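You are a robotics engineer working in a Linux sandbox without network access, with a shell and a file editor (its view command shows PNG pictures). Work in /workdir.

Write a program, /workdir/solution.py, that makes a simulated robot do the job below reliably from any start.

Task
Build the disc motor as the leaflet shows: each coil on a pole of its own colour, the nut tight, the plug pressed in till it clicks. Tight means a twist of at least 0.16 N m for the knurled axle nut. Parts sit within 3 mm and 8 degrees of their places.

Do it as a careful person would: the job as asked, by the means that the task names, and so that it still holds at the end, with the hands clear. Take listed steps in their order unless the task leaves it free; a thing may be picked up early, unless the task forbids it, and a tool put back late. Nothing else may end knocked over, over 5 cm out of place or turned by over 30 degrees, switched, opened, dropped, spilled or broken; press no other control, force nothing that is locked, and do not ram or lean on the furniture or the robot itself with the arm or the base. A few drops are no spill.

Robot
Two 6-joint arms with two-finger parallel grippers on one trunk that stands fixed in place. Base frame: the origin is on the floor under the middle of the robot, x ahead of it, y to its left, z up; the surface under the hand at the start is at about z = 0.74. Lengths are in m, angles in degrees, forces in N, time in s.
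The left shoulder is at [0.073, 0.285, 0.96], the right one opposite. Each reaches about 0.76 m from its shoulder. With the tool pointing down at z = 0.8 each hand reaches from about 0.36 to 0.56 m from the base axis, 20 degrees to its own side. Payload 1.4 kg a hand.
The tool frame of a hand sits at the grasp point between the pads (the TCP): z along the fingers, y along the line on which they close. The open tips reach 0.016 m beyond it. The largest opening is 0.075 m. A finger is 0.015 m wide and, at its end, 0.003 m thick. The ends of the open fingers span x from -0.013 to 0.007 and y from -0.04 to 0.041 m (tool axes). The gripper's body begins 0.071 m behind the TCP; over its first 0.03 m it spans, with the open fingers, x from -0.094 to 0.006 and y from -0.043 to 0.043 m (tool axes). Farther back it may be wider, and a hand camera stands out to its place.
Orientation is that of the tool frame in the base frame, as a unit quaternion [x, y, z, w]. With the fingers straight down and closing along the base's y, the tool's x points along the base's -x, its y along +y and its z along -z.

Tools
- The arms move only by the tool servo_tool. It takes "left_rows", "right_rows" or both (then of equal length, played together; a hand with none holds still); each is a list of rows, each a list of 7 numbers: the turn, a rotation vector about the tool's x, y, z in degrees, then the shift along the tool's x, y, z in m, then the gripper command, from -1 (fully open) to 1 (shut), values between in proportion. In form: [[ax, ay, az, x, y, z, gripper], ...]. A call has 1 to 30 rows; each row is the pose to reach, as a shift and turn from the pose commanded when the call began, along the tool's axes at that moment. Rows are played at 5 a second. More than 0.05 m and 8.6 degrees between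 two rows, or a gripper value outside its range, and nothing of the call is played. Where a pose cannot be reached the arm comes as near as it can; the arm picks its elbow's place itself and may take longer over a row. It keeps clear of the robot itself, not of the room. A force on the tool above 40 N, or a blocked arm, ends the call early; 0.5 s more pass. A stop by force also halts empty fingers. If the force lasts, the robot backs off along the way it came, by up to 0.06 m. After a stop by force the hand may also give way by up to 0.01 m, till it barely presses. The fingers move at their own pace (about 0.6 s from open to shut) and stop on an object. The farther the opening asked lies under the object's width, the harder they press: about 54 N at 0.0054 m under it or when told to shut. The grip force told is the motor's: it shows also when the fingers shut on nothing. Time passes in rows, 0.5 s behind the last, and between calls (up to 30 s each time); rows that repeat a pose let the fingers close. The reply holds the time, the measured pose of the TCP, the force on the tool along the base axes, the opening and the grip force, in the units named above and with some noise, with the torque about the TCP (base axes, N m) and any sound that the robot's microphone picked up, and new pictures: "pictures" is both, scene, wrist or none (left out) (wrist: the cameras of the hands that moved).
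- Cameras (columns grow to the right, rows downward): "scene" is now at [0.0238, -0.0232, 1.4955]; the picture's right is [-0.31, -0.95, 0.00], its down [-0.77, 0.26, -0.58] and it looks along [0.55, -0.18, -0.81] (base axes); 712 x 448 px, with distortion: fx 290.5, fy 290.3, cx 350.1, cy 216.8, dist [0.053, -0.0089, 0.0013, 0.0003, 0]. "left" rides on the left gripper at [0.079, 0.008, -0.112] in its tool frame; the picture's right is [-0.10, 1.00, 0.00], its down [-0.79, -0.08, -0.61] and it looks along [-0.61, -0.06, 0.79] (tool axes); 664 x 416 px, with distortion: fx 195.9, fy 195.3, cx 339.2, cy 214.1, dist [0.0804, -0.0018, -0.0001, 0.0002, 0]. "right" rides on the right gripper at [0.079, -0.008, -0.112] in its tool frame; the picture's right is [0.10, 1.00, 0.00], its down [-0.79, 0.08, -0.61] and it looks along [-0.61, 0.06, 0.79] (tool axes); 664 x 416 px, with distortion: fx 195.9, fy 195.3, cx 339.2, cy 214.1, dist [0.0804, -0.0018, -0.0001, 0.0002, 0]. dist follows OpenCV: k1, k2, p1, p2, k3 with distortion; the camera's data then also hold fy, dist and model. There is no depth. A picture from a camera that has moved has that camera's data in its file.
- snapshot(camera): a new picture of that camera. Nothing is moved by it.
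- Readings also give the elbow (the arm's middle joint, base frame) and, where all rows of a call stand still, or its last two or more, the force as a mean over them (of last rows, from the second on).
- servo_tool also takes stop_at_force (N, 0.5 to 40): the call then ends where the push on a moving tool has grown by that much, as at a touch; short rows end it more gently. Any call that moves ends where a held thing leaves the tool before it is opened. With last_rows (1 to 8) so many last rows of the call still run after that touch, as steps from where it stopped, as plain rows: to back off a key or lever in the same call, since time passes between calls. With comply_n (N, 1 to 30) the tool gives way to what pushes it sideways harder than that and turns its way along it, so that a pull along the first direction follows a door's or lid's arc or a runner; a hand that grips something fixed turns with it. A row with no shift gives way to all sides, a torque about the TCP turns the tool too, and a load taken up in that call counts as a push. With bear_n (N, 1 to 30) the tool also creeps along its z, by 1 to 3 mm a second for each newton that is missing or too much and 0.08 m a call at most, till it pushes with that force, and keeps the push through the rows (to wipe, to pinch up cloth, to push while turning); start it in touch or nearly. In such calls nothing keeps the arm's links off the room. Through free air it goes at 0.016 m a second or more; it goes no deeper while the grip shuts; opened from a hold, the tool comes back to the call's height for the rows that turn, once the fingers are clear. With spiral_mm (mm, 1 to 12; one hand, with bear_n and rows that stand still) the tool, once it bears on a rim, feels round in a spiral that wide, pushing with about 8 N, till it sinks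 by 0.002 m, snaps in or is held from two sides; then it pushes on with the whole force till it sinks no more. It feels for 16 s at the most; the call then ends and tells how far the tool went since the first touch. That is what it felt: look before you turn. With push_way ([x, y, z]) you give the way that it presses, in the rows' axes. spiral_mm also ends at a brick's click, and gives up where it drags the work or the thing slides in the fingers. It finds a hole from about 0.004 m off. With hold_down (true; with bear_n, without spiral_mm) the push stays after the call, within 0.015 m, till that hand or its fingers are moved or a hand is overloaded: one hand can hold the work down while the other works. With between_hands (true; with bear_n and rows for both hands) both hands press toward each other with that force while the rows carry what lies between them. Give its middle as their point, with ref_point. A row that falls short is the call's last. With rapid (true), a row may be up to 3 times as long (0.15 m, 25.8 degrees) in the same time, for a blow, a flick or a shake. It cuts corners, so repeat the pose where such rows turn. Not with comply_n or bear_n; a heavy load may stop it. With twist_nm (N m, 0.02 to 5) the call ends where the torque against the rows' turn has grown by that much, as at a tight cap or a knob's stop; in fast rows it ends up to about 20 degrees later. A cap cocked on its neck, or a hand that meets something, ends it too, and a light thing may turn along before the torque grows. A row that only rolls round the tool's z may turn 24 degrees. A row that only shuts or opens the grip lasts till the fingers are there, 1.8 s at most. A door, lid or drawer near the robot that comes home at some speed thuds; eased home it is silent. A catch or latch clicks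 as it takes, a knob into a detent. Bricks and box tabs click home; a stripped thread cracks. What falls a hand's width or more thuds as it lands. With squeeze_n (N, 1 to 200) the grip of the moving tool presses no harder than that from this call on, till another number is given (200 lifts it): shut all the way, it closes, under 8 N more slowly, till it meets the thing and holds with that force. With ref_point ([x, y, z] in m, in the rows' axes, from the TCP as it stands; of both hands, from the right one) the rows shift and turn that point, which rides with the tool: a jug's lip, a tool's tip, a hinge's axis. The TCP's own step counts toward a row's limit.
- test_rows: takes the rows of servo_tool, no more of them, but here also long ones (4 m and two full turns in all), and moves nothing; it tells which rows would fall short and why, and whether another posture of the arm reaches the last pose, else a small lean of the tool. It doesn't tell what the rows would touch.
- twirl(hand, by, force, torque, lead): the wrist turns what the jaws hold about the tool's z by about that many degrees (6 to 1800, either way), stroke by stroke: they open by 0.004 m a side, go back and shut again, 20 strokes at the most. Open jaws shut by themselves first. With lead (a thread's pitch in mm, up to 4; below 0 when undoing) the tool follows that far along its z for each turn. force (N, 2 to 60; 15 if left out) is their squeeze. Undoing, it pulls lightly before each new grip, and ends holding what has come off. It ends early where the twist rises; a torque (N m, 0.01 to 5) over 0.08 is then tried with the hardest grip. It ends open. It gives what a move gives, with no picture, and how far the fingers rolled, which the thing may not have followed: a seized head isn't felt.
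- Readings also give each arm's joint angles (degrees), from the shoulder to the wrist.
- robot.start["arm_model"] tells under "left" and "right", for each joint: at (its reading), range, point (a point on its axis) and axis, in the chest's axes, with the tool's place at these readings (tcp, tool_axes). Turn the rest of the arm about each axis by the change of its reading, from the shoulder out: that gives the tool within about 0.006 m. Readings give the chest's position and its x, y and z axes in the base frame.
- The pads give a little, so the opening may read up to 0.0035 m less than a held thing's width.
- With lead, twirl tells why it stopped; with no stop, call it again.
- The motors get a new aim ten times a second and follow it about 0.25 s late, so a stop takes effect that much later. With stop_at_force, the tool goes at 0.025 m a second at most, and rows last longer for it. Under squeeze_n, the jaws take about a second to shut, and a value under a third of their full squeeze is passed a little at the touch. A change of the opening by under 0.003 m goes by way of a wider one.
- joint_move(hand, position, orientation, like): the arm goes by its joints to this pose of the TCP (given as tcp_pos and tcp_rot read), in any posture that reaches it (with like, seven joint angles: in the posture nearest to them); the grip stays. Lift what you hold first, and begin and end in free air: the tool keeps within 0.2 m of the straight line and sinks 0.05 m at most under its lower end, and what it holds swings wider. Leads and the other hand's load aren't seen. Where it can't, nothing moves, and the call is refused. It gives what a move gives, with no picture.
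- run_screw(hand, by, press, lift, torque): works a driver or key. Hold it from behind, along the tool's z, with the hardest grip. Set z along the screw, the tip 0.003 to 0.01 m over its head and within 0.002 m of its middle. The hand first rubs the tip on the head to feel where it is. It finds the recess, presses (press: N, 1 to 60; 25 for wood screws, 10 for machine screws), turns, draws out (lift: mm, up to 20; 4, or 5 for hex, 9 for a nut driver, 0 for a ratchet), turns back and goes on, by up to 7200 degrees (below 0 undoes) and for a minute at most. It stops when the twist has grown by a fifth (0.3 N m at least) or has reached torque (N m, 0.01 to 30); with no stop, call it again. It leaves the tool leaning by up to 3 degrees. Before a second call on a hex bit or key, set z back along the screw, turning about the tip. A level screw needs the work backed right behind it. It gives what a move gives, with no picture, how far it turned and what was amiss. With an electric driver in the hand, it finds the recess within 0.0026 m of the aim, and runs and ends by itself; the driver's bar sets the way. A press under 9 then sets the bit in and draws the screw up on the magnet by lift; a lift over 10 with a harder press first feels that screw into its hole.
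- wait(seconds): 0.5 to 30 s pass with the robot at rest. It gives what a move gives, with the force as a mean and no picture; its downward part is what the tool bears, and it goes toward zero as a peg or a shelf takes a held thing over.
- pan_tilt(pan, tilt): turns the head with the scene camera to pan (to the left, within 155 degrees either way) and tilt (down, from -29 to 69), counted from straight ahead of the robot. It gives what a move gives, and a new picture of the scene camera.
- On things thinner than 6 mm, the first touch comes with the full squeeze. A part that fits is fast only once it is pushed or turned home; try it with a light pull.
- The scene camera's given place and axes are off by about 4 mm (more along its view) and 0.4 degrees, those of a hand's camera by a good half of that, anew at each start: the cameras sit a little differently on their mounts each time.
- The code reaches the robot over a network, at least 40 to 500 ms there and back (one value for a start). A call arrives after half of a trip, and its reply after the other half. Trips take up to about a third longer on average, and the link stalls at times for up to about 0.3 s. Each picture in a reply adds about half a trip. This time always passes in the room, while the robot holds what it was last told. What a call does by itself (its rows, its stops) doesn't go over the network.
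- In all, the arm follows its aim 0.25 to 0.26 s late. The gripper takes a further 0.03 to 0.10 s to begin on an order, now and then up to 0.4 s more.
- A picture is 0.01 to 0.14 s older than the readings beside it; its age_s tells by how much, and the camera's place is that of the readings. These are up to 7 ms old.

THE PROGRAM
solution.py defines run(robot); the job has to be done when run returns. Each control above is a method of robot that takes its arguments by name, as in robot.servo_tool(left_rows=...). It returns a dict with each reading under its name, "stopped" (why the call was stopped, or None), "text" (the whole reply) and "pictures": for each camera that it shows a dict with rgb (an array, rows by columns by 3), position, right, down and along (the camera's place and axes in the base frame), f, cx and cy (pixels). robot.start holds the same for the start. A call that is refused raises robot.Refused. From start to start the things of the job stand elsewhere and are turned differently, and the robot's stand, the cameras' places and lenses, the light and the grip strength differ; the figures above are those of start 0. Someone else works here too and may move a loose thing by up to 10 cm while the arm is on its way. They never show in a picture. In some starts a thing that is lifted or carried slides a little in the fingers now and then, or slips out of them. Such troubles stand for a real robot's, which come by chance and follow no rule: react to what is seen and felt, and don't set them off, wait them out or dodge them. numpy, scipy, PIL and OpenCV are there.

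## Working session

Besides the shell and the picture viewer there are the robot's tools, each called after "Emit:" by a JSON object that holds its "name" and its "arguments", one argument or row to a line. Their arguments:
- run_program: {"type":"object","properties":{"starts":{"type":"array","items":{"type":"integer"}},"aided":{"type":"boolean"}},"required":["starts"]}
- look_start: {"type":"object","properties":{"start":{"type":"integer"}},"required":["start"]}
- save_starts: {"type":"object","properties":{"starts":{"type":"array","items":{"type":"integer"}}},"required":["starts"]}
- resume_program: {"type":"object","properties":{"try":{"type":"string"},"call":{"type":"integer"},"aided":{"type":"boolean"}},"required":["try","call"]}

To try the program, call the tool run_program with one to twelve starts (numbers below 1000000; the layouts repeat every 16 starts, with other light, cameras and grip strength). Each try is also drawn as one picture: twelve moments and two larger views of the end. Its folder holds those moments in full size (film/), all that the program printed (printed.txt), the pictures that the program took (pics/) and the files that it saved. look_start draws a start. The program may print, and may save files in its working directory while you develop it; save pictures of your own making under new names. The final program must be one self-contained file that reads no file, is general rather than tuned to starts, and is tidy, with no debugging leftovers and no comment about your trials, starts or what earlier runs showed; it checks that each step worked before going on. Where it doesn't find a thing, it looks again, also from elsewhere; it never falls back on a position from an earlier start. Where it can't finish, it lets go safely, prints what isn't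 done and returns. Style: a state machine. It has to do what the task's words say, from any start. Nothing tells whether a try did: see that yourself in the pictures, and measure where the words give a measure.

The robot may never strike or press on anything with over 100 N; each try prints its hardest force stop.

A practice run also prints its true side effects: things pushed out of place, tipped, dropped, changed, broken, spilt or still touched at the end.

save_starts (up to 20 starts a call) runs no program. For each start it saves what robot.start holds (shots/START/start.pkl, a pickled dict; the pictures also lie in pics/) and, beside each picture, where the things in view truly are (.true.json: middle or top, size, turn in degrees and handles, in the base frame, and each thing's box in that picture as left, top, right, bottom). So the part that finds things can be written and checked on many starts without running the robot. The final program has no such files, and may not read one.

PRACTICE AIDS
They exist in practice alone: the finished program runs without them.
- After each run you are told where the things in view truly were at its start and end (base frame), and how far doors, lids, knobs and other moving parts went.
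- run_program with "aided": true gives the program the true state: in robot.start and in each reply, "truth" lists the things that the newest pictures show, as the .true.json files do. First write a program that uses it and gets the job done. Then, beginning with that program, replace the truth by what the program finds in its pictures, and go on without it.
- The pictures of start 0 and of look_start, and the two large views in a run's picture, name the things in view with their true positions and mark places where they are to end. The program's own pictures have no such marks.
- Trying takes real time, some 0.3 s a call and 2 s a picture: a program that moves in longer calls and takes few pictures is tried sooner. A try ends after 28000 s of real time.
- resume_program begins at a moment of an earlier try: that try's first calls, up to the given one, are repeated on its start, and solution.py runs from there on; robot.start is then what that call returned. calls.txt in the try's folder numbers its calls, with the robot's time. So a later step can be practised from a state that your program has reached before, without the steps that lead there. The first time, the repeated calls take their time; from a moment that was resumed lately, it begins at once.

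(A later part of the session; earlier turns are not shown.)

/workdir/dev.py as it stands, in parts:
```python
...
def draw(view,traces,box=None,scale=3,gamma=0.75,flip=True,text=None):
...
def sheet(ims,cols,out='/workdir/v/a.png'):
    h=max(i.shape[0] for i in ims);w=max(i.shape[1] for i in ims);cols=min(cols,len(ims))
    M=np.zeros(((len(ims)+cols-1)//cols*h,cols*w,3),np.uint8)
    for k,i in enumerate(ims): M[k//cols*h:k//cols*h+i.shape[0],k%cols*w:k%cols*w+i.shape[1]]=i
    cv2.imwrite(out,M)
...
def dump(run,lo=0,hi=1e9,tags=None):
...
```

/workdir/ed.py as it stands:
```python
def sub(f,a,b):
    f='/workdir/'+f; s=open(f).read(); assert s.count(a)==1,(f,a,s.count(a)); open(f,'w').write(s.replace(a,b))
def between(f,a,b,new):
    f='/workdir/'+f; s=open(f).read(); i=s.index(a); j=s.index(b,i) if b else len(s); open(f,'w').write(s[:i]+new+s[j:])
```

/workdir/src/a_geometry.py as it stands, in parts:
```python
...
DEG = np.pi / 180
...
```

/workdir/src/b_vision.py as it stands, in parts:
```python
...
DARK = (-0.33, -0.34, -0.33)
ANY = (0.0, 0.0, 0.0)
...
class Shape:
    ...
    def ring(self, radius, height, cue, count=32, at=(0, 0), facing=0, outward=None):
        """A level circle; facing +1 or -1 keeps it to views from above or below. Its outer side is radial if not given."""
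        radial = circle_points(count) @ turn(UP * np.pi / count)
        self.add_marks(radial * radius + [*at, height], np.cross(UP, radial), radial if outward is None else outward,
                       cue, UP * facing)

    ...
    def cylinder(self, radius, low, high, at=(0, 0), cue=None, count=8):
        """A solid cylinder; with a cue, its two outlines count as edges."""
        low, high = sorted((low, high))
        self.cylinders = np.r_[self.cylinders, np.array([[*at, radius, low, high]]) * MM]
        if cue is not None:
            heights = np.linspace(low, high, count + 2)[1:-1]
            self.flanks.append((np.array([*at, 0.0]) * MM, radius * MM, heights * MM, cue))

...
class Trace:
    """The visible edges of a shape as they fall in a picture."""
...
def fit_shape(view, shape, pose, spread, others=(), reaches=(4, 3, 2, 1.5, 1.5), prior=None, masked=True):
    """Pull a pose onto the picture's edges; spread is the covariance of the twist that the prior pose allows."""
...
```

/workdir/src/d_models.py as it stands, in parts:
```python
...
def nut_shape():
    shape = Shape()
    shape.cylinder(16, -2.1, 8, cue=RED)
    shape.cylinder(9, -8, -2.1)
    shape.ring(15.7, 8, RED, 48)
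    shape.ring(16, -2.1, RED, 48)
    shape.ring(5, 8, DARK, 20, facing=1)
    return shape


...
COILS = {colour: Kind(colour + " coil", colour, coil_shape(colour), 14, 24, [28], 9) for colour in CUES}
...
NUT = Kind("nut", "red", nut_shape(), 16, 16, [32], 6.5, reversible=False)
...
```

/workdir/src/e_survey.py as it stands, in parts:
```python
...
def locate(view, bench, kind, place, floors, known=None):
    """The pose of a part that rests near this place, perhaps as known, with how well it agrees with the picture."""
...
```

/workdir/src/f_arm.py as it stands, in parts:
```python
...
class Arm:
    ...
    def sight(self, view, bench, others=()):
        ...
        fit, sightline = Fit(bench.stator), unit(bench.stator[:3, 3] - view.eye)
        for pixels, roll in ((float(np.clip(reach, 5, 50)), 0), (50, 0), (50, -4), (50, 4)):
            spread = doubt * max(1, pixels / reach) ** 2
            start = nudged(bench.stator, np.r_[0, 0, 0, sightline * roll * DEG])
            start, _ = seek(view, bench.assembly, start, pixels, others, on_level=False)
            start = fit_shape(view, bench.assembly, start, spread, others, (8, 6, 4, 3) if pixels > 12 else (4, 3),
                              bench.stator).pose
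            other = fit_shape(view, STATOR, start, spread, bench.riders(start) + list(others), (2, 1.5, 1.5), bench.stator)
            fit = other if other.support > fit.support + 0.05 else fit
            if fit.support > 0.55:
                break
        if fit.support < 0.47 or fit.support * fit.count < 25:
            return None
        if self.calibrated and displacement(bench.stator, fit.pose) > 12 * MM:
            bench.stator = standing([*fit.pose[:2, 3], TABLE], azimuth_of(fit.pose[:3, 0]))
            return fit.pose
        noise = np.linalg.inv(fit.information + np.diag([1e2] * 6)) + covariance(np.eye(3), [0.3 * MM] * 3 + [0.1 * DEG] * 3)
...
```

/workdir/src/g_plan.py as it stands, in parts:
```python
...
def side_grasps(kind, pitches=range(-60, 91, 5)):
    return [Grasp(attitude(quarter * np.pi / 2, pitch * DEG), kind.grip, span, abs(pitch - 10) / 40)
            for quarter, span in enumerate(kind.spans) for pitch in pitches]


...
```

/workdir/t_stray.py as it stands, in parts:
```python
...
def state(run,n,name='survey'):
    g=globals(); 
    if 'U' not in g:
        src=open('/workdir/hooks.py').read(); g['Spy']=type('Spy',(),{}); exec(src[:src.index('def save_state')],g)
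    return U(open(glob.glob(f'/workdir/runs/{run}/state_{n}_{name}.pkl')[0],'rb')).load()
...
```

View /workdir/v/a.png

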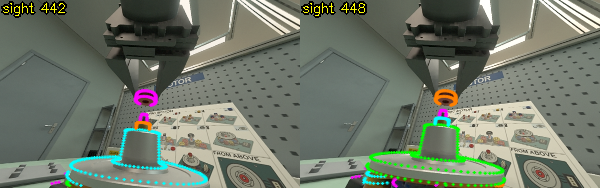

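```bash
cd /workdir && W=170 ./lg 019_start22 410 524 'sight \|== decide\|== inspect\|== align\|cands\|== carry\|== survey\|== choose' | head -60
```

```text
[410 707]    seated sup 0.74 n 65 [-0.1  0.1 -0.9] true-seat [ 0.  -0.  -0.5]
[413 716]    plan right cost 1.1   part [ 500. -330.  748.] cant 0 joints [-2.9 41.  86.9 32.8 -3.1  3.7] pitch 20
[415 723]    locate score 0.93 moved [-0.8 -0.2  2.7] tilt 180 true-est [ 2.6  1.8 -2.7]
[415 723]    plan right cost 9.7 RELAY  part [ 500. -330.  749.] cant 0 joints [-21.7  70.9  46.8  80.5  35.7  59. ] pitch 40
[417 729]    locate score 1.06 moved [-3.1  1.4  0.9] tilt 1 true-est [ 0.2 -5.  -2.4]
[417 729]    plan right cost 1.0   part [ 497. -329.  749.] cant 0 joints [-2.8 40.4 87.8 32.5 -3.   3.2] pitch 20
[419 735]    locate score 0.95 moved [ 2.4 -0.7  1.4] tilt 179 true-est [ 2.4  1.1 -2.5]
[419 735]    plan right cost 9.9 RELAY  part [ 500. -330.  749.] cant 0 joints [-22.5  64.4  60.2  68.2  37.6  68.1] pitch 40
[420 741] == grasp nut
[426 748]    hold w 30.3 sup 0.94 at [-1.6  0.  14. ] raw [ 1.5  0.4 11.7] axis [139.6  -0. ] raw [139.3   0.1]
[426 748] == relay nut
[428 753]    hold w 30.1 sup 0.53 at [ 1.   0.4 12.4] raw [ 1.8  0.1 10.2] axis [139.5   0. ] raw [139.5  -0. ]
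[433 764]    plan right cost 1.1   part [ 446. -487.  748.] cant 0 joints [-25.2  38.9  90.9  30.8  -2.4   1.6] pitch 20
[435 770]    locate score 0.75 moved [-8.2  6.   7.6] tilt 89 true-est [9.6 3.5 0.4]
[435 770]    plan right cost 2.9   part [ 438. -480.  756.] cant 0 joints [-25.1  60.2  50.7  74.6  -0.8  -3.1] pitch 5
[435 770] == grasp nut
[440 778]    hold w 29.7 sup 0.69 at [ 6.1  0.  10.1] raw [ 6.8  0.2 10.2] axis [85.3  0. ] raw [86.  -0.1]
[442 784]    hold w 29.7 sup 0.58 at [7.  0.2 9.8] raw [7.2 0.  9.4] axis [85.4 -0. ] raw [86.   0.2]
[448 803]    hold w 29.7 sup 0.60 at [7.  0.2 9.8] raw [7.1 0.  9.3] axis [85.4 -0. ] raw [86.   0.1]
[454 822]    hold w 29.7 sup 0.57 at [7.  0.2 9.8] raw [7.1 0.1 9.4] axis [85.4 -0. ] raw [86.1  0.1]
[454 822] !! too many poor views
[454 822] == recover nut
[458 828]    hold w 29.7 sup 0.54 at [7.  0.2 9.8] raw [ 6.8  0.3 10.6] axis [85.4 -0. ] raw [85.9 -0. ]
[463 840]    plan right cost 1.1   part [ 433. -477.  748.] cant 0 joints [-24.7  36.3  95.7  28.6  -2.5   2. ] pitch 20
[465 846]    locate score 0.97 moved [ 1.4 -2.6 -0.9] tilt 179 true-est [3.4 3.  0.9]
[465 846]    plan right cost 10.0 RELAY  part [ 434. -479.  748.] cant -0 joints [-44.9  64.3  61.4  72.3  35.8  59.5] pitch 40
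[467 853]    locate score 1.00 moved [-1.1  1.2  2.4] tilt 179 true-est [ 2.1 -5.8 -2.3]
[467 853]    plan right cost 9.7 RELAY  part [ 433. -478.  749.] cant -0 joints [-44.7  65.   59.5  74.6  35.3  57.6] pitch 40
[467 853] == grasp nut
[475 864]    hold w 30.5 sup 0.94 at [-1.7  0.  14.3] raw [-0.1  0.1 14.5] axis [139.8  -0. ] raw [139.6   0.1]
[475 864] == relay nut
[477 869]    hold w 30.5 sup 0.64 at [ 0.1  0.1 14.2] raw [ 0.2 -0.1 12.8] axis [139.7   0. ] raw [139.7  -0. ]
[482 881]    plan right cost 1.1   part [ 448. -492.  748.] cant 0 joints [-25.7  39.6  89.6  31.4  -2.2   1.1] pitch 20
[484 887]    locate score 0.75 moved [-7.5  5.8  6.8] tilt 90 true-est [4.3 3.1 1.2]
[484 887]    plan right cost 2.9   part [ 440. -486.  756.] cant 0 joints [-25.7  61.5  48.3  75.7  -0.8  -2.2] pitch 5
[484 887] == grasp nut
[489 894]    hold w 30.6 sup 0.69 at [ 7.4  0.  10.4] raw [8.4 0.2 9.5] axis [85.6 -0. ] raw [86.1  0.3]
[491 900]    hold w 30.6 sup 0.66 at [8.2 0.2 9.7] raw [ 8.8 -0.   8.5] axis [85.7  0.2] raw [86.4  0.3]
[497 919]    hold w 30.6 sup 0.61 at [8.2 0.2 9.7] raw [ 8.8 -0.1  8.5] axis [85.7  0.2] raw [86.3  0.4]
[503 938]    hold w 30.6 sup 0.57 at [8.2 0.2 9.7] raw [ 8.9 -0.   8.5] axis [85.7  0.2] raw [86.3  0.2]
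[503 938] !! too many poor views
[503 938] == recover nut
[507 945]    hold w 30.6 sup 0.52 at [8.2 0.2 9.7] raw [9.  0.2 8.9] axis [85.7  0.2] raw [86.   0.1]
[512 956]    plan right cost 1.1   part [ 433. -478.  748.] cant 0 joints [-24.9  36.3  95.6  28.7  -2.5   1.8] pitch 20
[514 962]    locate score 0.96 moved [-1.  -0.4 -2.5] tilt 1 true-est [3.9 3.7 2.5]
[514 962]    plan right cost 1.1   part [ 430. -478.  747.] cant -0 joints [-25.4  36.   96.3  28.2   0.2  -5.4] pitch 20
[514 962] == grasp nut
[519 970]    hold w 30.7 sup 0.68 at [ 2.4  0.  15.3] raw [ 1.5  0.3 16.7] axis [19.9 -0. ] raw [19.9  0. ]
[521 975]    hold w 30.7 sup 0.69 at [ 2.1  0.2 15.6] raw [ 1.4  0.4 17.4] axis [19.9  0. ] raw [20.3 -0.1]
[521 975]    held true-est [-0.3 -0.4  0.1] off target [ 0.8 -0.5 30.9]
[523 977]    hold w 30.7 sup 0.66 at [ 2.1  0.2 15.6] raw [ 1.6  0.3 17. ] axis [19.9  0. ] raw [20.3  0. ]
[523 977]    held true-est [ 0.4 -0.6  0.5] off target [-1.7 -0.1 19.5]
[523 977] == enter nut
```

```bash
cd /workdir && W=170 ./lg 019_start16 36 50 'sight \|== decide\|== inspect\|== align\|== carry\|== survey\|== choose'; W=170 ./lg 019_start16 136 185 'sight \|== decide\|== inspect\|== align\|== carry\|== survey\|== choose'
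```

```text
[37 76]    cands [('red', [448.0, -600.0, 751.0], 1181, ''), ('red', [415.0, 74.0, 751.0], 1223, ''), ('red', [322.0, -169.0, 761.0], 937, ''), ('steel', [236.0, -617.0, 
[37 76]    plan right cost 1.1   part [ 448. -600.  752.] cant 0 joints [-37.5  61.9  44.4  64.2  -3.9   9.4] pitch 10
[39 82]    locate score 0.51 moved [-10.2   3.8  13.8] tilt 33 true-est [-143.8  134.9    7.2]
[39 82]    plan right cost 1.0   part [ 437. -596.  767.] cant -5 joints [-34.2  36.3 101.    1.3 -11.7   0.9] pitch 43
[39 82] == grasp red coil
[44 91] !! the fingers have not closed on it
[44 91] == recover red coil
[48 100]    cands [('red', [536.0, -635.0, 751.0], 1101, 'F'), ('red', [415.0, 73.0, 751.0], 1223, ''), ('red', [321.0, -169.0, 761.0], 957, ''), ('steel', [236.0, -617.0
[48 100]    plan right cost 1.8   part [ 536. -635.  752.] cant 0 joints [-34.   60.2  53.5  31.7  -4.8   2.2] pitch 35
[50 107]    locate score 0.29 moved [-8.6  0.8  3.3] tilt 42 true-est [-211.4  129.4   17.7]
[140 278]    hold w 25.8 sup 0.69 at [-5.4 -0.  16.7] raw [-4.9  0.1 15.4] axis [-25.3  -0. ] raw [-26.7  -0.3]
[142 284]    hold w 25.8 sup 0.63 at [-5.1  0.1 15.8] raw [-4.8  0.3 15.1] axis [-25.5  -0. ] raw [-25.9  -0.4]
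[142 284]    held true-est [-0.  -0.1  0.3] off target [ -1.6  -4.9 103.6]
[144 286]    hold w 25.8 sup 0.61 at [-5.1  0.1 15.8] raw [-4.7  0.1 15.1] axis [-25.5  -0. ] raw [-25.3  -0.1]
[144 286]    held true-est [0.5 0.6 0.8] off target [-0.1  1.8 37.1]
[144 286] == enter yellow coil
[148 291]    glide lower  lag [0.1 2.3 3. ] F [-0.8 -0.3  2.4] w 25.8 T [0. 7. 0.] off [-0.1 -1.2 -3.7]
[149 292]    glide lower  lag [-0.1  2.   2. ] F [-0.2  0.2  2.4] w 25.8 T [-5.  8. -2.] off [ -0.3  -1.5 -10.8]
[150 293]    glide lower  lag [-0.2  2.3  1.8] F [0.  0.3 2.1] w 25.8 T [-2.  8. -1.] off [ -0.4  -1.2 -18. ]
[151 294]    glide lower  lag [0.1 2.3 1.8] F [-0.5 -0.8  2. ] w 25.8 T [-1.  8.  1.] off [ -0.1  -1.2 -25.3]
[151 294] == release yellow coil
[153 297] == verify yellow coil
[154 297]    seated sup 0.69 n 110 [-0.6  0.1  2.6] true-seat [-0.3  0.1 -0.1]
[154 297] !! it is hung up above its seat
[154 297] == recover yellow coil
[156 303]    cands [('yellow', [392.0, -376.0, 776.0], 616, 'F'), ('yellow', [201.0, -333.0, 751.0], 1208, ''), ('yellow', [273.0, -541.0, 751.0], 443, ''), ('steel', [23
[156 303]    plan right cost 1.8   part [ 392. -376.  775.] cant 0 joints [-14.   28.3  99.4  45.7  -9.2  42.7] pitch 10
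[158 309]    locate score 0.81 moved [ 0.9 -0.8 -2.9] tilt 2 true-est [-0.9  0.1  0.4]
[158 309] == verify yellow coil
[159 309]    seated sup 0.71 n 130 [-0.   0.2  0.2] true-seat [ 0.2  0.2 -0.1]
[161 316]    cands [('yellow', [201.0, -333.0, 751.0], 1234, ''), ('yellow', [273.0, -541.0, 751.0], 443, ''), ('steel', [236.0, -617.0, 761.0], 850, ''), ('steel', [300.
[161 316]    plan right cost 4.6   part [ 201. -333.  752.] cant 0 joints [-25.4  41.2 108.9  64.5   6.1   9.1] pitch 35
[164 325]    locate score 0.84 moved [0.1 3.2 2.6] tilt 0 true-est [-2.3  0.2 -2.6]
[164 325]    plan right cost 4.7   part [ 201. -329.  753.] cant -0 joints [-27.8  40.2 110.5  63.3   8.2  12.4] pitch 35
[164 325] == grasp yellow coil
[170 333]    hold w 26.5 sup 0.62 at [-4.6  0.  16.9] raw [-4.   0.1 14.8] axis [-35.   0.] raw [-34.9   0. ]
[172 340]    hold w 26.5 sup 0.62 at [-4.3  0.1 15.5] raw [-4.   0.2 14.8] axis [-34.9   0. ] raw [-34.8   0. ]
[172 340]    held true-est [-0.5  0.2  0.3] off target [ 1.2 -3.  85.6]
[174 342]    hold w 26.5 sup 0.71 at [-4.3  0.1 15.5] raw [-3.9  0.1 14.7] axis [-34.9   0. ] raw [-34.9   0. ]
[174 342]    held true-est [-0.6  0.5 -0.3] off target [-1.6  1.  19.2]
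[174 342] == enter yellow coil
[178 346]    glide lower  lag [-1.4  0.3  0.3] F [-1.7  0.4  2. ] w 26.5 T [-1.  6.  0.] off [ 0.5  0.1 -4.4]
[179 347]    glide lower  lag [-0.9  0.4  1. ] F [-1.2  0.2  1.3] w 26.5 T [-1.  9. -2.] off [ 0.9 -0.1 -9.4]
[179 347] == release yellow coil
[181 350] == verify yellow coil
[182 350]    seated sup 0.51 n 96 [ 0.1 -0.1  1.2] true-seat [-0.4  0.  -0.1]
[184 356]    cands [('blue', [514.0, -178.0, 751.0], 1182, ''), ('blue', [322.0, -109.0, 761.0], 932, ''), ('blue', [285.0, -320.0, 751.0], 1137, ''), ('steel', [236.0, -
[184 356]    plan right cost 1.3   part [ 514. -178.  752.] cant 0 joints [15.4 51.3 64.9 49.7 -5.8 12. ] pitch 15
```

```bash
cd /workdir && python - <<'E'
from ed import *
sub('src/d_models.py','''    shape.cylinder(9, -8, -2.1)
''','''    shape.cylinder(9, -8, -2.1, cue=ANY, count=5)
    shape.ring(9, -8, ANY, 32)
    shape.ring(5, -8, DARK, 20, facing=-1)
''')
sub('src/g_plan.py','''kind.grip, span, abs(pitch - 10) / 40)
''','''kind.grip, span,
                  abs(pitch - 10) / 40 + (max(pitch - 55, 0) / 10) ** 2)
''')
sub('src/f_arm.py','''            fit = other if other.support''','''            if other.count < 60:
                other = fit_shape(view, bench.assembly, start, spread, others, (2, 1.5, 1.5), bench.stator)
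            fit = other if other.support''')
E
cat > t_d.py <<'E'
from t_stray import *
ims=[]
for r in ['019_start22','019_start16','019_start21','019_start15','018_start4','018_start26','017_start1','017_start7','017_start8']:
  fs=sorted(int(f.split('_')[-2]) for f in glob.glob(f'runs/{r}/state_*_survey.pkl'))
  for k in dump(r,0,2000,('locate',)):
    if k['kind']=='nut':
        b=state(r,max(f for f in fs if f<k['n'])).bench;b.chart=None
        pose,score=locate(k['view'],b,NUT,k['place'],k['floor']); p2,s2=locate(k['view'],b,COILS['red'],k['place'],k['floor'])
        print(r,k['n'],'was %.2f %.0f now %.2f %.0f  coil %.2f'%(k['score'],np.arccos(k['pose'][2,2])/DEG,score,np.arccos(pose[2,2])/DEG,s2))
        if r=='019_start22': ims.append(draw(k['view'],[Trace(k['view'],NUT.shape,pose)],scale=200,text=str(k['n'])))
k=dump('019_start22',590,2000,('sight','seated'))[0];ims.append(draw(k['view'],[],box=(280,130,400,250),scale=200))
sheet(ims,5)
E
python t_d.py
```

```text
019_start22 415 was 0.93 180 now 0.91 1  coil 0.53
019_start22 417 was 1.06 1 now 1.06 1  coil 0.64
019_start22 419 was 0.95 179 now 0.94 1  coil 0.51
019_start22 435 was 0.75 89 now 0.75 90  coil 0.34
019_start22 465 was 0.97 179 now 0.80 1  coil 0.53
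019_start22 467 was 1.00 179 now 0.98 1  coil 0.64
019_start22 484 was 0.75 90 now 0.65 14  coil 0.34
019_start22 514 was 0.96 1 now 0.96 1  coil 0.53
019_start16 411 was 0.90 1 now 0.90 1  coil 0.30
019_start21 430 was 0.97 1 now 0.97 1  coil 0.47
019_start15 434 was 0.97 2 now 0.98 2  coil 0.16
018_start4 452 was 0.96 1 now 0.96 1  coil 0.39
018_start26 417 was 0.98 1 now 0.98 1  coil 0.23
017_start1 432 was 0.60 36 now 0.66 36  coil 0.22
017_start1 434 was 0.92 37 now 0.92 37  coil 0.41
017_start7 451 was 0.92 1 now 0.92 1  coil 0.25
017_start8 571 was 0.97 1 now 0.97 1  coil 0.42
```

View /workdir/v/a.png

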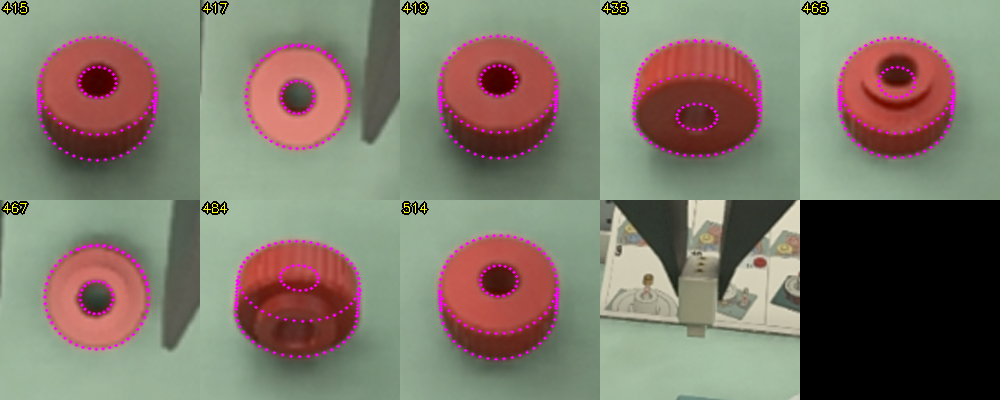

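```bash
cd /workdir && ls && wc -l src/* && cat t_d.py && cat mk
```

```text
__pycache__
cfg.json
data
dev.py
ed.py
exp1.py
exp2.py
exp3.py
hooks.py
kin.py
lg
mk
mont.py
old
pics
runs
shots
solution.py
src
start0
t_a.py
t_b.py
t_c.py
t_chain.py
t_coil.py
t_d.py
t_diff.py
t_e.py
t_far.py
t_far2.py
t_far3.py
t_gp.py
t_hold.py
t_load.py
t_loc.py
t_plan.py
t_plug.py
t_raw.py
t_rotor.py
t_rotor2.py
t_sc.py
t_seated.py
t_show.py
t_stray.py
t_stroke.py
t_survey.py
t_v.py
tail.py
v
   122 src/a_geometry.py
   256 src/b_vision.py
    72 src/c_kinematics.py
   166 src/d_models.py
   466 src/e_survey.py
   307 src/f_arm.py
   403 src/g_plan.py
   619 src/h_job.py
  2411 total
from t_stray import *
ims=[]
for r in ['019_start22','019_start16','019_start21','019_start15','018_start4','018_start26','017_start1','017_start7','017_start8']:
  fs=sorted(int(f.split('_')[-2]) for f in glob.glob(f'runs/{r}/state_*_survey.pkl'))
  for k in dump(r,0,2000,('locate',)):
    if k['kind']=='nut':
        b=state(r,max(f for f in fs if f<k['n'])).bench;b.chart=None
        pose,score=locate(k['view'],b,NUT,k['place'],k['floor']); p2,s2=locate(k['view'],b,COILS['red'],k['place'],k['floor'])
        print(r,k['n'],'was %.2f %.0f now %.2f %.0f  coil %.2f'%(k['score'],np.arccos(k['pose'][2,2])/DEG,score,np.arccos(pose[2,2])/DEG,s2))
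        if r=='019_start22': ims.append(draw(k['view'],[Trace(k['view'],NUT.shape,pose)],scale=200,text=str(k['n'])))
k=dump('019_start22',590,2000,('sight','seated'))[0];ims.append(draw(k['view'],[],box=(280,130,400,250),scale=200))
sheet(ims,5)
#!/bin/bash
# mk '{"stop":2}' builds the development program; mk final builds the final one
cd /workdir
if [ "$1" = final ]; then cat src/*.py > solution.py; else echo "${1:-{\}}" > cfg.json; cat src/*.py tail.py > solution.py; fi
python -m py_compile solution.py && wc -l solution.py
```

```bash
cd /workdir && cat src/a_geometry.py src/b_vision.py
```

```text
from collections import Counter
from copy import copy
from functools import lru_cache
from itertools import pairwise, product

import cv2
import numpy as np
from scipy.linalg import block_diag
from scipy.spatial.transform import Rotation

MM = 1e-3
DEG = np.pi / 180
X_AXIS, Y_AXIS, UP = np.eye(3)
TABLE = 0.74


# ---------------------------------------------------------------- geometry

def turn(vector):
    """Rotation matrix of a rotation vector."""
    return cv2.Rodrigues(np.asarray(vector, float))[0]


def turn_vector(matrix):
    return Rotation.from_matrix(matrix).as_rotvec()


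def frame(position=(0, 0, 0), rotation=None):
    pose = np.eye(4)
    pose[:3, 3] = position
    if rotation is not None:
        pose[:3, :3] = rotation
    return pose


def inverse(pose):
    return frame(-pose[:3, :3].T @ pose[:3, 3], pose[:3, :3].T)


def apply(pose, points):
    return np.asarray(points) @ pose[:3, :3].T + pose[:3, 3]


def shifted(pose, shift):
    return frame(pose[:3, 3] + shift, pose[:3, :3])


def nudged(pose, twist):
    """The pose shifted by twist[:3] and turned about its own origin by twist[3:], both in base axes."""
    return frame(pose[:3, 3] + twist[:3], turn(twist[3:]) @ pose[:3, :3])


def twist_between(start, end):
    return np.r_[end[:3, 3] - start[:3, 3], turn_vector(end[:3, :3] @ start[:3, :3].T)]


def steps_between(start, end, step=0.012):
    """Poses along the straight way from start to end, at most step and 5 degrees apart."""
    twist = twist_between(start, end)
    count = int(np.ceil(max(norm(twist[:3]) / step, norm(twist[3:]) / (5 * DEG), 1)))
    return [nudged(start, twist * (index + 1) / count) for index in range(count)]


def displacement(start, end, lever=0.06):
    """How far points of a body this big lie apart between two poses."""
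    return norm(twist_between(start, end) * np.repeat([1, lever], 3))


def norm(vector):
    return float(np.linalg.norm(vector))


def unit(vector):
    return vector / np.maximum(np.linalg.norm(vector, axis=-1, keepdims=True), 1e-12)


def wrap(angle, period=2 * np.pi):
    return (angle + period / 2) % period - period / 2


def level(azimuth):
    return np.array([np.cos(azimuth), np.sin(azimuth), 0.0])


def circle_points(count):
    return np.array([level(2 * np.pi * index / count) for index in range(count)])


def azimuth_of(vector):
    return float(np.arctan2(vector[1], vector[0]))


def angle_between(a, b):
    return float(np.arctan2(norm(np.cross(a, b)), a @ b))


def swing(a, b):
    """The shortest rotation that takes direction a to direction b."""
    axis = np.cross(a, b)
    return turn(unit(axis) * angle_between(a, b))


def standing(position, yaw=0.0):
    return frame(position, turn(UP * yaw))


def attitude(heading, pitch, bank=0.0):
    """Tool axes with the fingers leaning by pitch toward the heading, the camera behind them."""
    return turn(UP * heading) @ turn(-Y_AXIS * pitch) @ turn(X_AXIS * bank) @ np.diag([-1.0, 1.0, -1.0])


def covariance(rotation, spreads):
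    """Covariance of a twist in base axes, from its spreads along and about these axes."""
    axes = np.kron(np.eye(2), rotation)
    return axes @ np.diag(np.square(spreads)) @ axes.T


def carry(offset):
    """Matrix that restates a twist about a point that lies at this offset."""
    matrix = np.eye(6)
    matrix[:3, 3:] = np.cross(np.eye(3), offset).T
    return matrix


# ---------------------------------------------------------------- pictures and edge fitting

class View:
    """A picture, its lens, and the place its camera is believed to have."""

    def __init__(self, picture):
        self.rgb = np.ascontiguousarray(picture["rgb"][:, :, :3]).astype(np.float32)
        self.focal = np.array([picture["f"], picture.get("fy", picture["f"])], float)
        self.centre = np.array([picture["cx"], picture["cy"]], float)
        self.lens = np.asarray(picture.get("dist", np.zeros(5)), float)
        axes = np.column_stack([picture["right"], picture["down"], picture["along"]])
        self.pose = frame(picture["position"], Rotation.from_matrix(axes).as_matrix())
        self.size = np.array(self.rgb.shape[1::-1])
        self.blocked = np.zeros(self.rgb.shape[:2], bool)
        self.smooth = cv2.GaussianBlur(self.rgb, (0, 0), 0.6)

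    @property
    def eye(self):
        return self.pose[:3, 3]

    def pixels(self, local):
        """Pixels of points in the camera's own axes."""
        depth = np.maximum(local[..., 2], 1e-3)
        x, y = np.clip(local[..., 0] / depth, -3, 3), np.clip(local[..., 1] / depth, -3, 3)
        k1, k2, p1, p2, k3 = self.lens
        r2 = np.minimum(x * x + y * y, 4.0)
        gain = 1 + r2 * (k1 + r2 * (k2 + r2 * k3))
        bent = np.stack([x * gain + 2 * p1 * x * y + p2 * (r2 + 2 * x * x),
                         y * gain + p1 * (r2 + 2 * y * y) + 2 * p2 * x * y], -1)
        return bent * self.focal + self.centre

    def project(self, points):
        return self.pixels(apply(inverse(self.pose), points))

    def rays(self, pixels):
        matrix = np.array([[self.focal[0], 0, self.centre[0]], [0, self.focal[1], self.centre[1]], [0, 0, 1]])
        flat = cv2.undistortPointsIter(np.asarray(pixels, float).reshape(-1, 1, 2), matrix, self.lens, None, None,
                                       (cv2.TERM_CRITERIA_COUNT, 20, 0)).reshape(-1, 2)
        return unit(np.c_[flat, np.ones(len(flat))] @ self.pose[:3, :3].T).reshape(np.shape(pixels)[:-1] + (3,))

    def on_level(self, pixels, height):
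        """Where the rays through these pixels meet a level plane."""
        rays = self.rays(pixels)
        return self.eye + rays * (height - self.eye[2]) / np.minimum(rays[..., 2:], -1e-3)

    def shows(self, pixels, masked=True):
        inside = np.all((pixels >= 3) & (pixels <= self.size - 4), -1)
        at = np.clip(np.rint(pixels).astype(int), 0, self.size - 1)
        return inside & ~self.blocked[at[..., 1], at[..., 0]] if masked else inside

    def sample(self, pixels, image=None):
        image = self.smooth if image is None else image
        grid = np.asarray(pixels, np.float32).reshape(-1, 2)
        count = len(grid)
        grid = np.r_[grid, np.zeros((-count % 512, 2), np.float32)].reshape(-1, 512, 2)
        values = cv2.remap(image, grid, None, cv2.INTER_LINEAR, borderMode=cv2.BORDER_REPLICATE)
        return values.reshape((-1,) + image.shape[2:])[:count].reshape(np.shape(pixels)[:-1] + image.shape[2:])


# A cue is the mix of red, green and blue that is higher on the inner side of an edge; ANY takes every change.
RED = (0.8, -0.4, -0.4)
YELLOW = (0.45, 0.35, -0.8)
BLUE = (-0.45, -0.35, 0.8)
BRIGHT = (0.33, 0.34, 0.33)
DARK = (-0.33, -0.34, -0.33)
ANY = (0.0, 0.0, 0.0)
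EDGE_NOISE = 0.6  # pixels


class Shape:
    """A body as upright cylinders and boxes, with the edges that a picture can show of it. Built in millimetres."""

    def __init__(self):
        self.cylinders = np.zeros((0, 5))
        self.boxes = np.zeros((0, 6))
        self.marks = np.zeros((0, 15))
        self.flanks = []

    def add_marks(self, points, tangents, outward, cue, facing=None):
        columns = [points * MM, tangents, outward, cue, np.zeros(3) if facing is None else facing]
        self.marks = np.r_[self.marks, np.hstack([np.broadcast_to(c, (len(points), 3)) for c in columns])]

    def ring(self, radius, height, cue, count=32, at=(0, 0), facing=0, outward=None):
        """A level circle; facing +1 or -1 keeps it to views from above or below. Its outer side is radial if not given."""
        radial = circle_points(count) @ turn(UP * np.pi / count)
        self.add_marks(radial * radius + [*at, height], np.cross(UP, radial), radial if outward is None else outward,
                       cue, UP * facing)

    def line(self, start, end, outward, cue, count=12, facing=None):
        start, end = np.array(start, float), np.array(end, float)
        steps = np.linspace(0.08, 0.92, count)[:, None]
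        self.add_marks(start + steps * (end - start), unit(end - start), outward, cue, facing)

    def rectangle(self, low, high, height, cue, step, facing=0):
        """A level outline; facing +1 or -1 keeps it to the sides that face toward or away from the eye."""
        corners = [(low[0], low[1]), (high[0], low[1]), (high[0], high[1]), (low[0], high[1])]
        for a, b in zip(corners, corners[1:] + corners[:1]):
            way = np.r_[np.subtract(b, a), 0]
            outward = unit(np.cross(way, UP))
            self.line([*a, height], [*b, height], outward, cue, max(4, int(norm(way) / step)), outward * facing)

    def cylinder(self, radius, low, high, at=(0, 0), cue=None, count=8):
        """A solid cylinder; with a cue, its two outlines count as edges."""
        low, high = sorted((low, high))
        self.cylinders = np.r_[self.cylinders, np.array([[*at, radius, low, high]]) * MM]
        if cue is not None:
            heights = np.linspace(low, high, count + 2)[1:-1]
            self.flanks.append((np.array([*at, 0.0]) * MM, radius * MM, heights * MM, cue))

    def box(self, low, high):
        self.boxes = np.r_[self.boxes, np.array([[*low, *high]]) * MM]

    def joined(self, other, offset):
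        """This shape together with another one that stands upright at this offset."""
        shape = Shape()
        shape.cylinders = np.r_[self.cylinders, other.cylinders + [*offset[:2], 0, offset[2], offset[2]]]
        shape.boxes = np.r_[self.boxes, other.boxes + np.tile(offset, 2)]
        shape.marks = np.r_[self.marks, other.marks + np.pad(offset, (0, 12))]
        shape.flanks = self.flanks + [(centre + offset * [1, 1, 0], radius, heights + offset[2], cue)
                                      for centre, radius, heights, cue in other.flanks]
        return shape

    def hides(self, points, eye, inset=0.35 * MM):
        """Which of these points the solids hide from the eye; all in the shape's own axes."""
        ray = eye - points
        ray = np.where(np.abs(ray) < 1e-9, 1e-9, ray)
        hidden = np.zeros(len(points), bool)
        if len(self.cylinders):
            c = self.cylinders
            off = points[:, None, :2] - c[:, :2]
            a = (ray[:, :2] ** 2).sum(1)[:, None]
            b = (off * ray[:, None, :2]).sum(2)
            root = b * b - a * ((off ** 2).sum(2) - (c[:, 2] - inset) ** 2)
            half = np.sqrt(np.maximum(root, 0))
            low = (c[:, 3] + inset / 2 - points[:, 2:]) / ray[:, 2:]
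            high = (c[:, 4] - inset / 2 - points[:, 2:]) / ray[:, 2:]
            enter = np.maximum(np.maximum((-b - half) / a, np.minimum(low, high)), 0)
            leave = np.minimum(np.minimum((-b + half) / a, np.maximum(low, high)), 1)
            hidden |= ((root > 0) & (enter < leave)).any(1)
        if len(self.boxes):
            low = (self.boxes[:, :3] + inset - points[:, None]) / ray[:, None]
            high = (self.boxes[:, 3:] - inset - points[:, None]) / ray[:, None]
            enter = np.maximum(np.minimum(low, high).max(2), 0)
            hidden |= (enter < np.minimum(np.maximum(low, high).min(2), 1)).any(1)
        return hidden

    def edges(self, eye):
        """The marks seen from this eye: rows of point, tangent, outward way, cue and facing."""
        blocks = [self.marks]
        for centre, radius, heights, cue in self.flanks:
            toward = (eye - centre) * [1, 1, 0]
            if norm(toward) > 1.3 * radius:
                spread = np.arccos(radius / norm(toward))
                for side in (-spread, spread):
                    radial = level(azimuth_of(toward) + side)
                    block = np.tile(np.r_[centre + radial * radius, UP, radial, cue, 0, 0, 0], (len(heights), 1))
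                    block[:, 2] = heights
                    blocks.append(block)
        marks = np.vstack(blocks)
        marks = marks[((eye - marks[:, :3]) * marks[:, 12:15]).sum(1) >= 0]
        return marks[~self.hides(marks[:, :3], eye)]


class Trace:
    """The visible edges of a shape as they fall in a picture."""

    def __init__(self, view, shape, pose, others=(), masked=True):
        marks = shape.edges(apply(inverse(pose), view.eye))
        points = apply(pose, marks[:, :3])
        keep = (points - view.eye) @ view.pose[:3, 2] > 0.02
        for other, other_pose in others:
            back = inverse(other_pose)
            keep &= ~other.hides(apply(back, points), apply(back, view.eye), -0.7 * MM)
        pixels = view.project(points)
        keep &= view.shows(pixels, masked)
        marks, self.points, self.pixels = marks[keep], points[keep], pixels[keep]
        along = unit(view.project(self.points + 1e-4 * marks[:, 3:6] @ pose[:3, :3].T) - self.pixels)
        outward = view.project(self.points + 1e-4 * marks[:, 6:9] @ pose[:3, :3].T) - self.pixels
        normals = along[:, ::-1] * [1, -1]
        self.normals = normals * np.where((normals * outward).sum(1) < 0, -1, 1)[:, None]
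        self.cues, self.marks = marks[:, 9:12], marks

    def __len__(self):
        return len(self.points)

    def strength(self, drop):
        """How well colour drops across the edges (marks by tries by colours) answer the cues."""
        cued = np.einsum("ntc,nc->nt", drop, self.cues)
        return np.where(self.cues.any(1)[:, None], cued, 0.5 * np.linalg.norm(drop, axis=2))

    def measure(self, view, reach):
        """Offset along each normal to the best edge within reach, and that edge's strength."""
        steps = np.arange(-reach - 1.5, reach + 1.51, 0.5)
        profile = view.sample(self.pixels[:, None] + steps[:, None] * self.normals[:, None])
        strength = self.strength(profile[:, :-4] - profile[:, 4:])
        steps = steps[2:-2]
        middle = strength[:, 1:-1]
        peaks = (middle >= strength[:, :-2]) & (middle > strength[:, 2:])
        merit = np.where(peaks, np.sqrt(np.maximum(middle, 0)) * np.exp(-0.5 * (steps[1:-1] / reach) ** 2), 0)
        best = merit.argmax(1) + 1
        rows = np.arange(len(best))
        before, peak, after = strength[rows, best - 1], strength[rows, best], strength[rows, best + 1]
        offset = steps[best] + 0.25 * (before - after) / np.minimum(before - 2 * peak + after, -1e-6)
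        found = merit.max(1) > 0
        return np.where(found, offset, 0), np.where(found, peak, 0)

    def best_shift(self, view, reach, step=1.5, masked=True):
        """The shift of the whole trace that fits the picture best, and its score from 0 to 1."""
        line = np.arange(-reach, reach + 1e-6, step)
        shifts = np.stack(np.meshgrid(line, line), -1).reshape(-1, 2)
        at = self.pixels[:, None] + shifts
        across = self.normals[:, None] * step
        strength = self.strength(view.sample(at - across) - view.sample(at + across))
        seen = view.shows(at, masked)
        score = (np.tanh(strength / 25) * seen).sum(0) / np.maximum(seen.sum(0), 0.6 * len(self))
        score -= 0.03 * (shifts ** 2).sum(1) / reach ** 2
        return shifts[score.argmax()], float(score.max())

    def slopes(self, view, origin):
        """How the edges move along their normals with a twist of the body about this origin."""
        gradient = np.stack([((view.project(self.points + 1e-5 * axis) - self.pixels) * self.normals).sum(1)
                             for axis in np.eye(3)], 1) / 1e-5
        return np.c_[gradient, np.cross(self.points - origin, gradient)]


class Fit:
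    """A shape's pose in one picture: support is the share of its visible edges that were found."""

    def __init__(self, pose, support=0.0, count=0, information=None):
        self.pose, self.support, self.count = pose, support, count
        self.information = np.zeros((6, 6)) if information is None else information


def fit_shape(view, shape, pose, spread, others=(), reaches=(4, 3, 2, 1.5, 1.5), prior=None, masked=True):
    """Pull a pose onto the picture's edges; spread is the covariance of the twist that the prior pose allows."""
    prior = pose if prior is None else prior
    stiffness = np.linalg.inv(np.diag(np.square(spread)) if np.ndim(spread) == 1 else spread)
    fit = Fit(pose)
    for reach in reaches:
        trace = Trace(view, shape, pose, others, masked)
        if len(trace) < 8:
            return Fit(pose)
        offset, strength = trace.measure(view, reach)
        slopes = trace.slopes(view, pose[:3, 3])
        trust = np.clip((strength - 3) / 20, 0, 1)
        away, step = twist_between(prior, pose), np.zeros(6)
        for scale in (reach, 0.5 * reach, max(0.3 * reach, 0.45)):
            weight = trust / (1 + ((offset - slopes @ step) / scale) ** 2) ** 2 / EDGE_NOISE ** 2
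            information = slopes.T @ (slopes * weight[:, None])
            step = np.linalg.solve(information + stiffness, slopes.T @ (weight * offset) - stiffness @ away)
        pose = nudged(pose, step)
        found = (np.abs(offset - slopes @ step) < 0.8) * np.clip(strength / 12, 0, 1)
        fit = Fit(pose, float(found.mean()), len(trace), information)
    return fit
```

```bash
cd /workdir && cat src/d_models.py
```

```text
# ---------------------------------------------------------------- the things on the bench (sizes in millimetres)

CUES = {"red": RED, "yellow": YELLOW, "blue": BLUE}
OVER_COPPER = {"red": (0.3, -1.0, 0.45), "yellow": (-0.1, 1.0, -0.4), "blue": (-0.55, 0.1, 0.6)}
POLE_COLOURS = ("blue", "red", "yellow") * 3
POLES = [47 * level((40 * k - 10) * DEG)[:2] for k in range(9)]
POLE_FOOT, POLE_TOP, SHOULDER, SHAFT_TOP, AXLE_TOP = 21.1, 47.2, 49.0, 94.5, 108.4
SOCKET, SOCKET_FOOT, SOCKET_FLOOR, SOCKET_TOP = (101.9, 0.0), 24.8, 26.8, 34.1
TRAY_TOP, PEG_TOP = 10.0, 16.0
BEARING_PEGS = [(-64, -32), (-64, 32)]


def stator_shape():
    """The motor's base: origin under the axle, x toward the socket."""
    shape = Shape()
    for at, colour in zip(POLES, POLE_COLOURS):
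        shape.ring(4.75, POLE_TOP, CUES[colour], 12, at)
        shape.ring(15.1, POLE_FOOT, CUES[colour], 24, at)
        shape.cylinder(6.9, POLE_FOOT + 3, POLE_TOP - 1.5, at, ANY, 4)
    shape.box((-84, -84, 0), (124, 84, 12.8))
    shape.box((-81, -81, 0), (121, 81, 16))
    shape.rectangle((-84.9, -84.9), (124.9, 84.9), 12.85, DARK, 6, facing=-1)
    for at in product((-70, 70), repeat=2):
        shape.ring(4.9, 17.1, BRIGHT, 12, at)
        shape.ring(2, 17.1, DARK, 6, at)
    for half, height, cue, step, facing in (((17.8, 26), SOCKET_FOOT, DARK, 4, -1), ((17.6, 25.8), 16.1, DARK, 4, 1),
                                            ((8.65, 16.55), SOCKET_TOP, BRIGHT, 2, 0), ((4.1, 12.4), SOCKET_TOP, DARK, 2, 0)):
        shape.rectangle(np.subtract(SOCKET, half), np.add(SOCKET, half), height, cue, step, facing)
        shape.box((*np.subtract(SOCKET, half), 0), (*np.add(SOCKET, half), height))
    shape.cylinder(64, 0, POLE_FOOT - 0.1)
    shape.cylinder(8.9, POLE_FOOT, SHOULDER, cue=ANY)
    shape.ring(9, SHOULDER, BRIGHT, 20)
    shape.cylinder(5.85, SHOULDER, SHAFT_TOP, cue=ANY, count=16)
    shape.cylinder(4.8, SHAFT_TOP, AXLE_TOP - 1, cue=ANY, count=6)
    shape.ring(3.9, AXLE_TOP, ANY, 16)
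    return shape


def tray_shape(half, pegs, holder=None):
    """A flat tray with pegs (place, radius, top) and perhaps a holder for the plug."""
    shape = Shape()
    shape.rectangle(np.negative(half), half, TRAY_TOP, ANY, 6)
    shape.box((*np.negative(half), 0), (*half, TRAY_TOP))
    for at, radius, top in pegs:
        shape.cylinder(radius, TRAY_TOP, top, at)
        shape.ring(radius, TRAY_TOP, DARK, 12, at)
    if holder:
        shape.box((*np.subtract(holder, (8, 16)), TRAY_TOP), (*np.add(holder, (8, 16)), PEG_TOP))
    return shape


def coil_shape(colour):
    """A bobbin: two flanges and a band in its colour, with copper between them."""
    shape, band = Shape(), OVER_COPPER[colour]
    shape.cylinder(13.25, -9.05, 9.05, cue=ANY, count=10)
    for end in (-1, 1):
        shape.cylinder(13.9, 9.05 * end, 12 * end)
        shape.ring(13.9, 12.05 * end, CUES[colour], 40)
        shape.ring(7.55, 12 * end, DARK, 24, facing=end)
        shape.ring(13.25, 2.6 * end, band, 32, outward=UP * end)
        for radius, facing in ((13.9, end), (13.25, -end)):
            shape.ring(radius, 9.05 * end, band, 32, facing=facing, outward=-UP * end)
    return shape


def sleeve_shape(radius, bore, height, cue):
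    shape = Shape()
    shape.cylinder(radius, -height / 2, height / 2, cue=cue, count=10)
    for end in (-1, 1):
        shape.ring(radius, (height / 2 - 0.4) * end, cue, 40)
        shape.ring(bore, height / 2 * end, DARK, 28, facing=end)
    return shape


def bearing_shape():
    shape = Shape()
    shape.cylinder(15.7, -5, 5, cue=ANY, count=6)
    for end in (-1, 1):
        shape.ring(15.7, 4.5 * end, ANY, 48)
        shape.ring(13.35, 5 * end, DARK, 48, facing=end)
        shape.ring(9.0, 5 * end, BRIGHT, 36, facing=end)
        shape.ring(6.7, 5 * end, DARK, 24, facing=end)
    return shape


def rotor_shape():
    shape = Shape()
    shape.cylinder(62.8, -18, -13.1)
    shape.ring(63.1, -13.1, ANY, 90)
    shape.ring(62.9, -18.1, ANY, 90)
    shape.ring(29.3, -12.1, ANY, 48)
    shape.cylinder(22.1, -12.1, 17.6, cue=ANY, count=10)
    shape.ring(22.5, 17.6, ANY, 48)
    shape.ring(12.1, 17.6, DARK, 32)
    return shape


def nut_shape():
    shape = Shape()
    shape.cylinder(16, -2.1, 8, cue=RED)
    shape.cylinder(9, -8, -2.1, cue=ANY, count=5)
    shape.ring(9, -8, ANY, 32)
    shape.ring(5, -8, DARK, 20, facing=-1)
    shape.ring(15.7, 8, RED, 48)
    shape.ring(16, -2.1, RED, 48)
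    shape.ring(5, 8, DARK, 20, facing=1)
    return shape


def plug_shape():
    shape = Shape()
    for half, low, high, count in (((7.9, 15.7), -5.6, 14.5, 10), ((4, 12), -14.5, -5.6, 6)):
        shape.box((*np.negative(half), low), (*half, high))
        shape.rectangle(np.negative(half), half, low, ANY, 2)
        for corner in product((-1, 1), repeat=2):
            shape.line((*np.multiply(corner, half), low), (*np.multiply(corner, half), high), (*corner, 0), ANY, count)
    shape.rectangle((-7.6, -15.45), (7.6, 15.45), 14.5, ANY, 2)
    for y in (-8.9, 0, 8.9):
        shape.ring(1.7, 15.7, DARK, 12, (0, y), facing=1)
    return shape


class Kind:
    """A kind of part. Its frame lies at its middle, z along its axis.

    spans are the widths that the fingers may close on, along its y and then its x; grip is the height
    above its middle at which they take it.
    """

    def __init__(self, name, tint, shape, radius, height, spans, grip, reversible=True):
        self.name, self.tint, self.shape, self.reversible = name, tint, shape, reversible
        self.radius, self.height, self.grip = radius * MM, height * MM, grip * MM
        self.spans = [span * MM for span in spans]
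        self.round = len(spans) == 1

    def depth(self, rotation):
        """How far it reaches below its middle in this attitude."""
        x, y, z = np.abs(rotation[2])
        return self.height / 2 * z + (self.radius * np.hypot(x, y) if self.round else np.dot(self.spans, (y, x)) / 2)

    def flat(self, rotation):
        """The nearest attitude in which it stands or lies flat."""
        if self.round and abs(rotation[2, 2]) < 0.5:
            normal = unit(UP - rotation[:, 2] * rotation[2, 2])
        else:
            normal = rotation[:, 2 if self.round else np.abs(rotation[2]).argmax()]
        return swing(normal * np.sign(normal[2]), UP) @ rotation


COILS = {colour: Kind(colour + " coil", colour, coil_shape(colour), 14, 24, [28], 9) for colour in CUES}
BEARING = Kind("bearing", "steel", bearing_shape(), 16, 10, [32], 3.5)
SPACER = Kind("spacer", "black", sleeve_shape(9.25, 6.7, 12, DARK), 9.25, 12, [18.5], 5.5)
ROTOR = Kind("rotor", "disc", rotor_shape(), 63, 36, [44], 11, reversible=False)
COLLAR = Kind("collar", "yellow", sleeve_shape(9.25, 7.0, 15, YELLOW), 9.25, 15, [18.5], 5.5)
NUT = Kind("nut", "red", nut_shape(), 16, 16, [32], 6.5, reversible=False)
PLUG = Kind("plug", "white", plug_shape(), 17.5, 30, [32, 16], 8, reversible=False)
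KINDS = [*COILS.values(), BEARING, SPACER, ROTOR, COLLAR, NUT, PLUG]

STATOR = stator_shape()
CLUTTER = Shape()  # hides whatever may lie on the poles
CLUTTER.cylinder(68, POLE_FOOT, SHAFT_TOP)
COIL_TRAY = tray_shape((84, 84), [(at, 5.5, PEG_TOP) for at in product((-58, 0, 58), repeat=2)])
PARTS_TRAY = tray_shape((90.7, 59.5), [(at, radius, top) for at in BEARING_PEGS + [(0, -32), (0, 32), (64, -32)]
                                       for radius, top in ((8.3, PEG_TOP), (4.2, 20))], holder=(64, 32))
```

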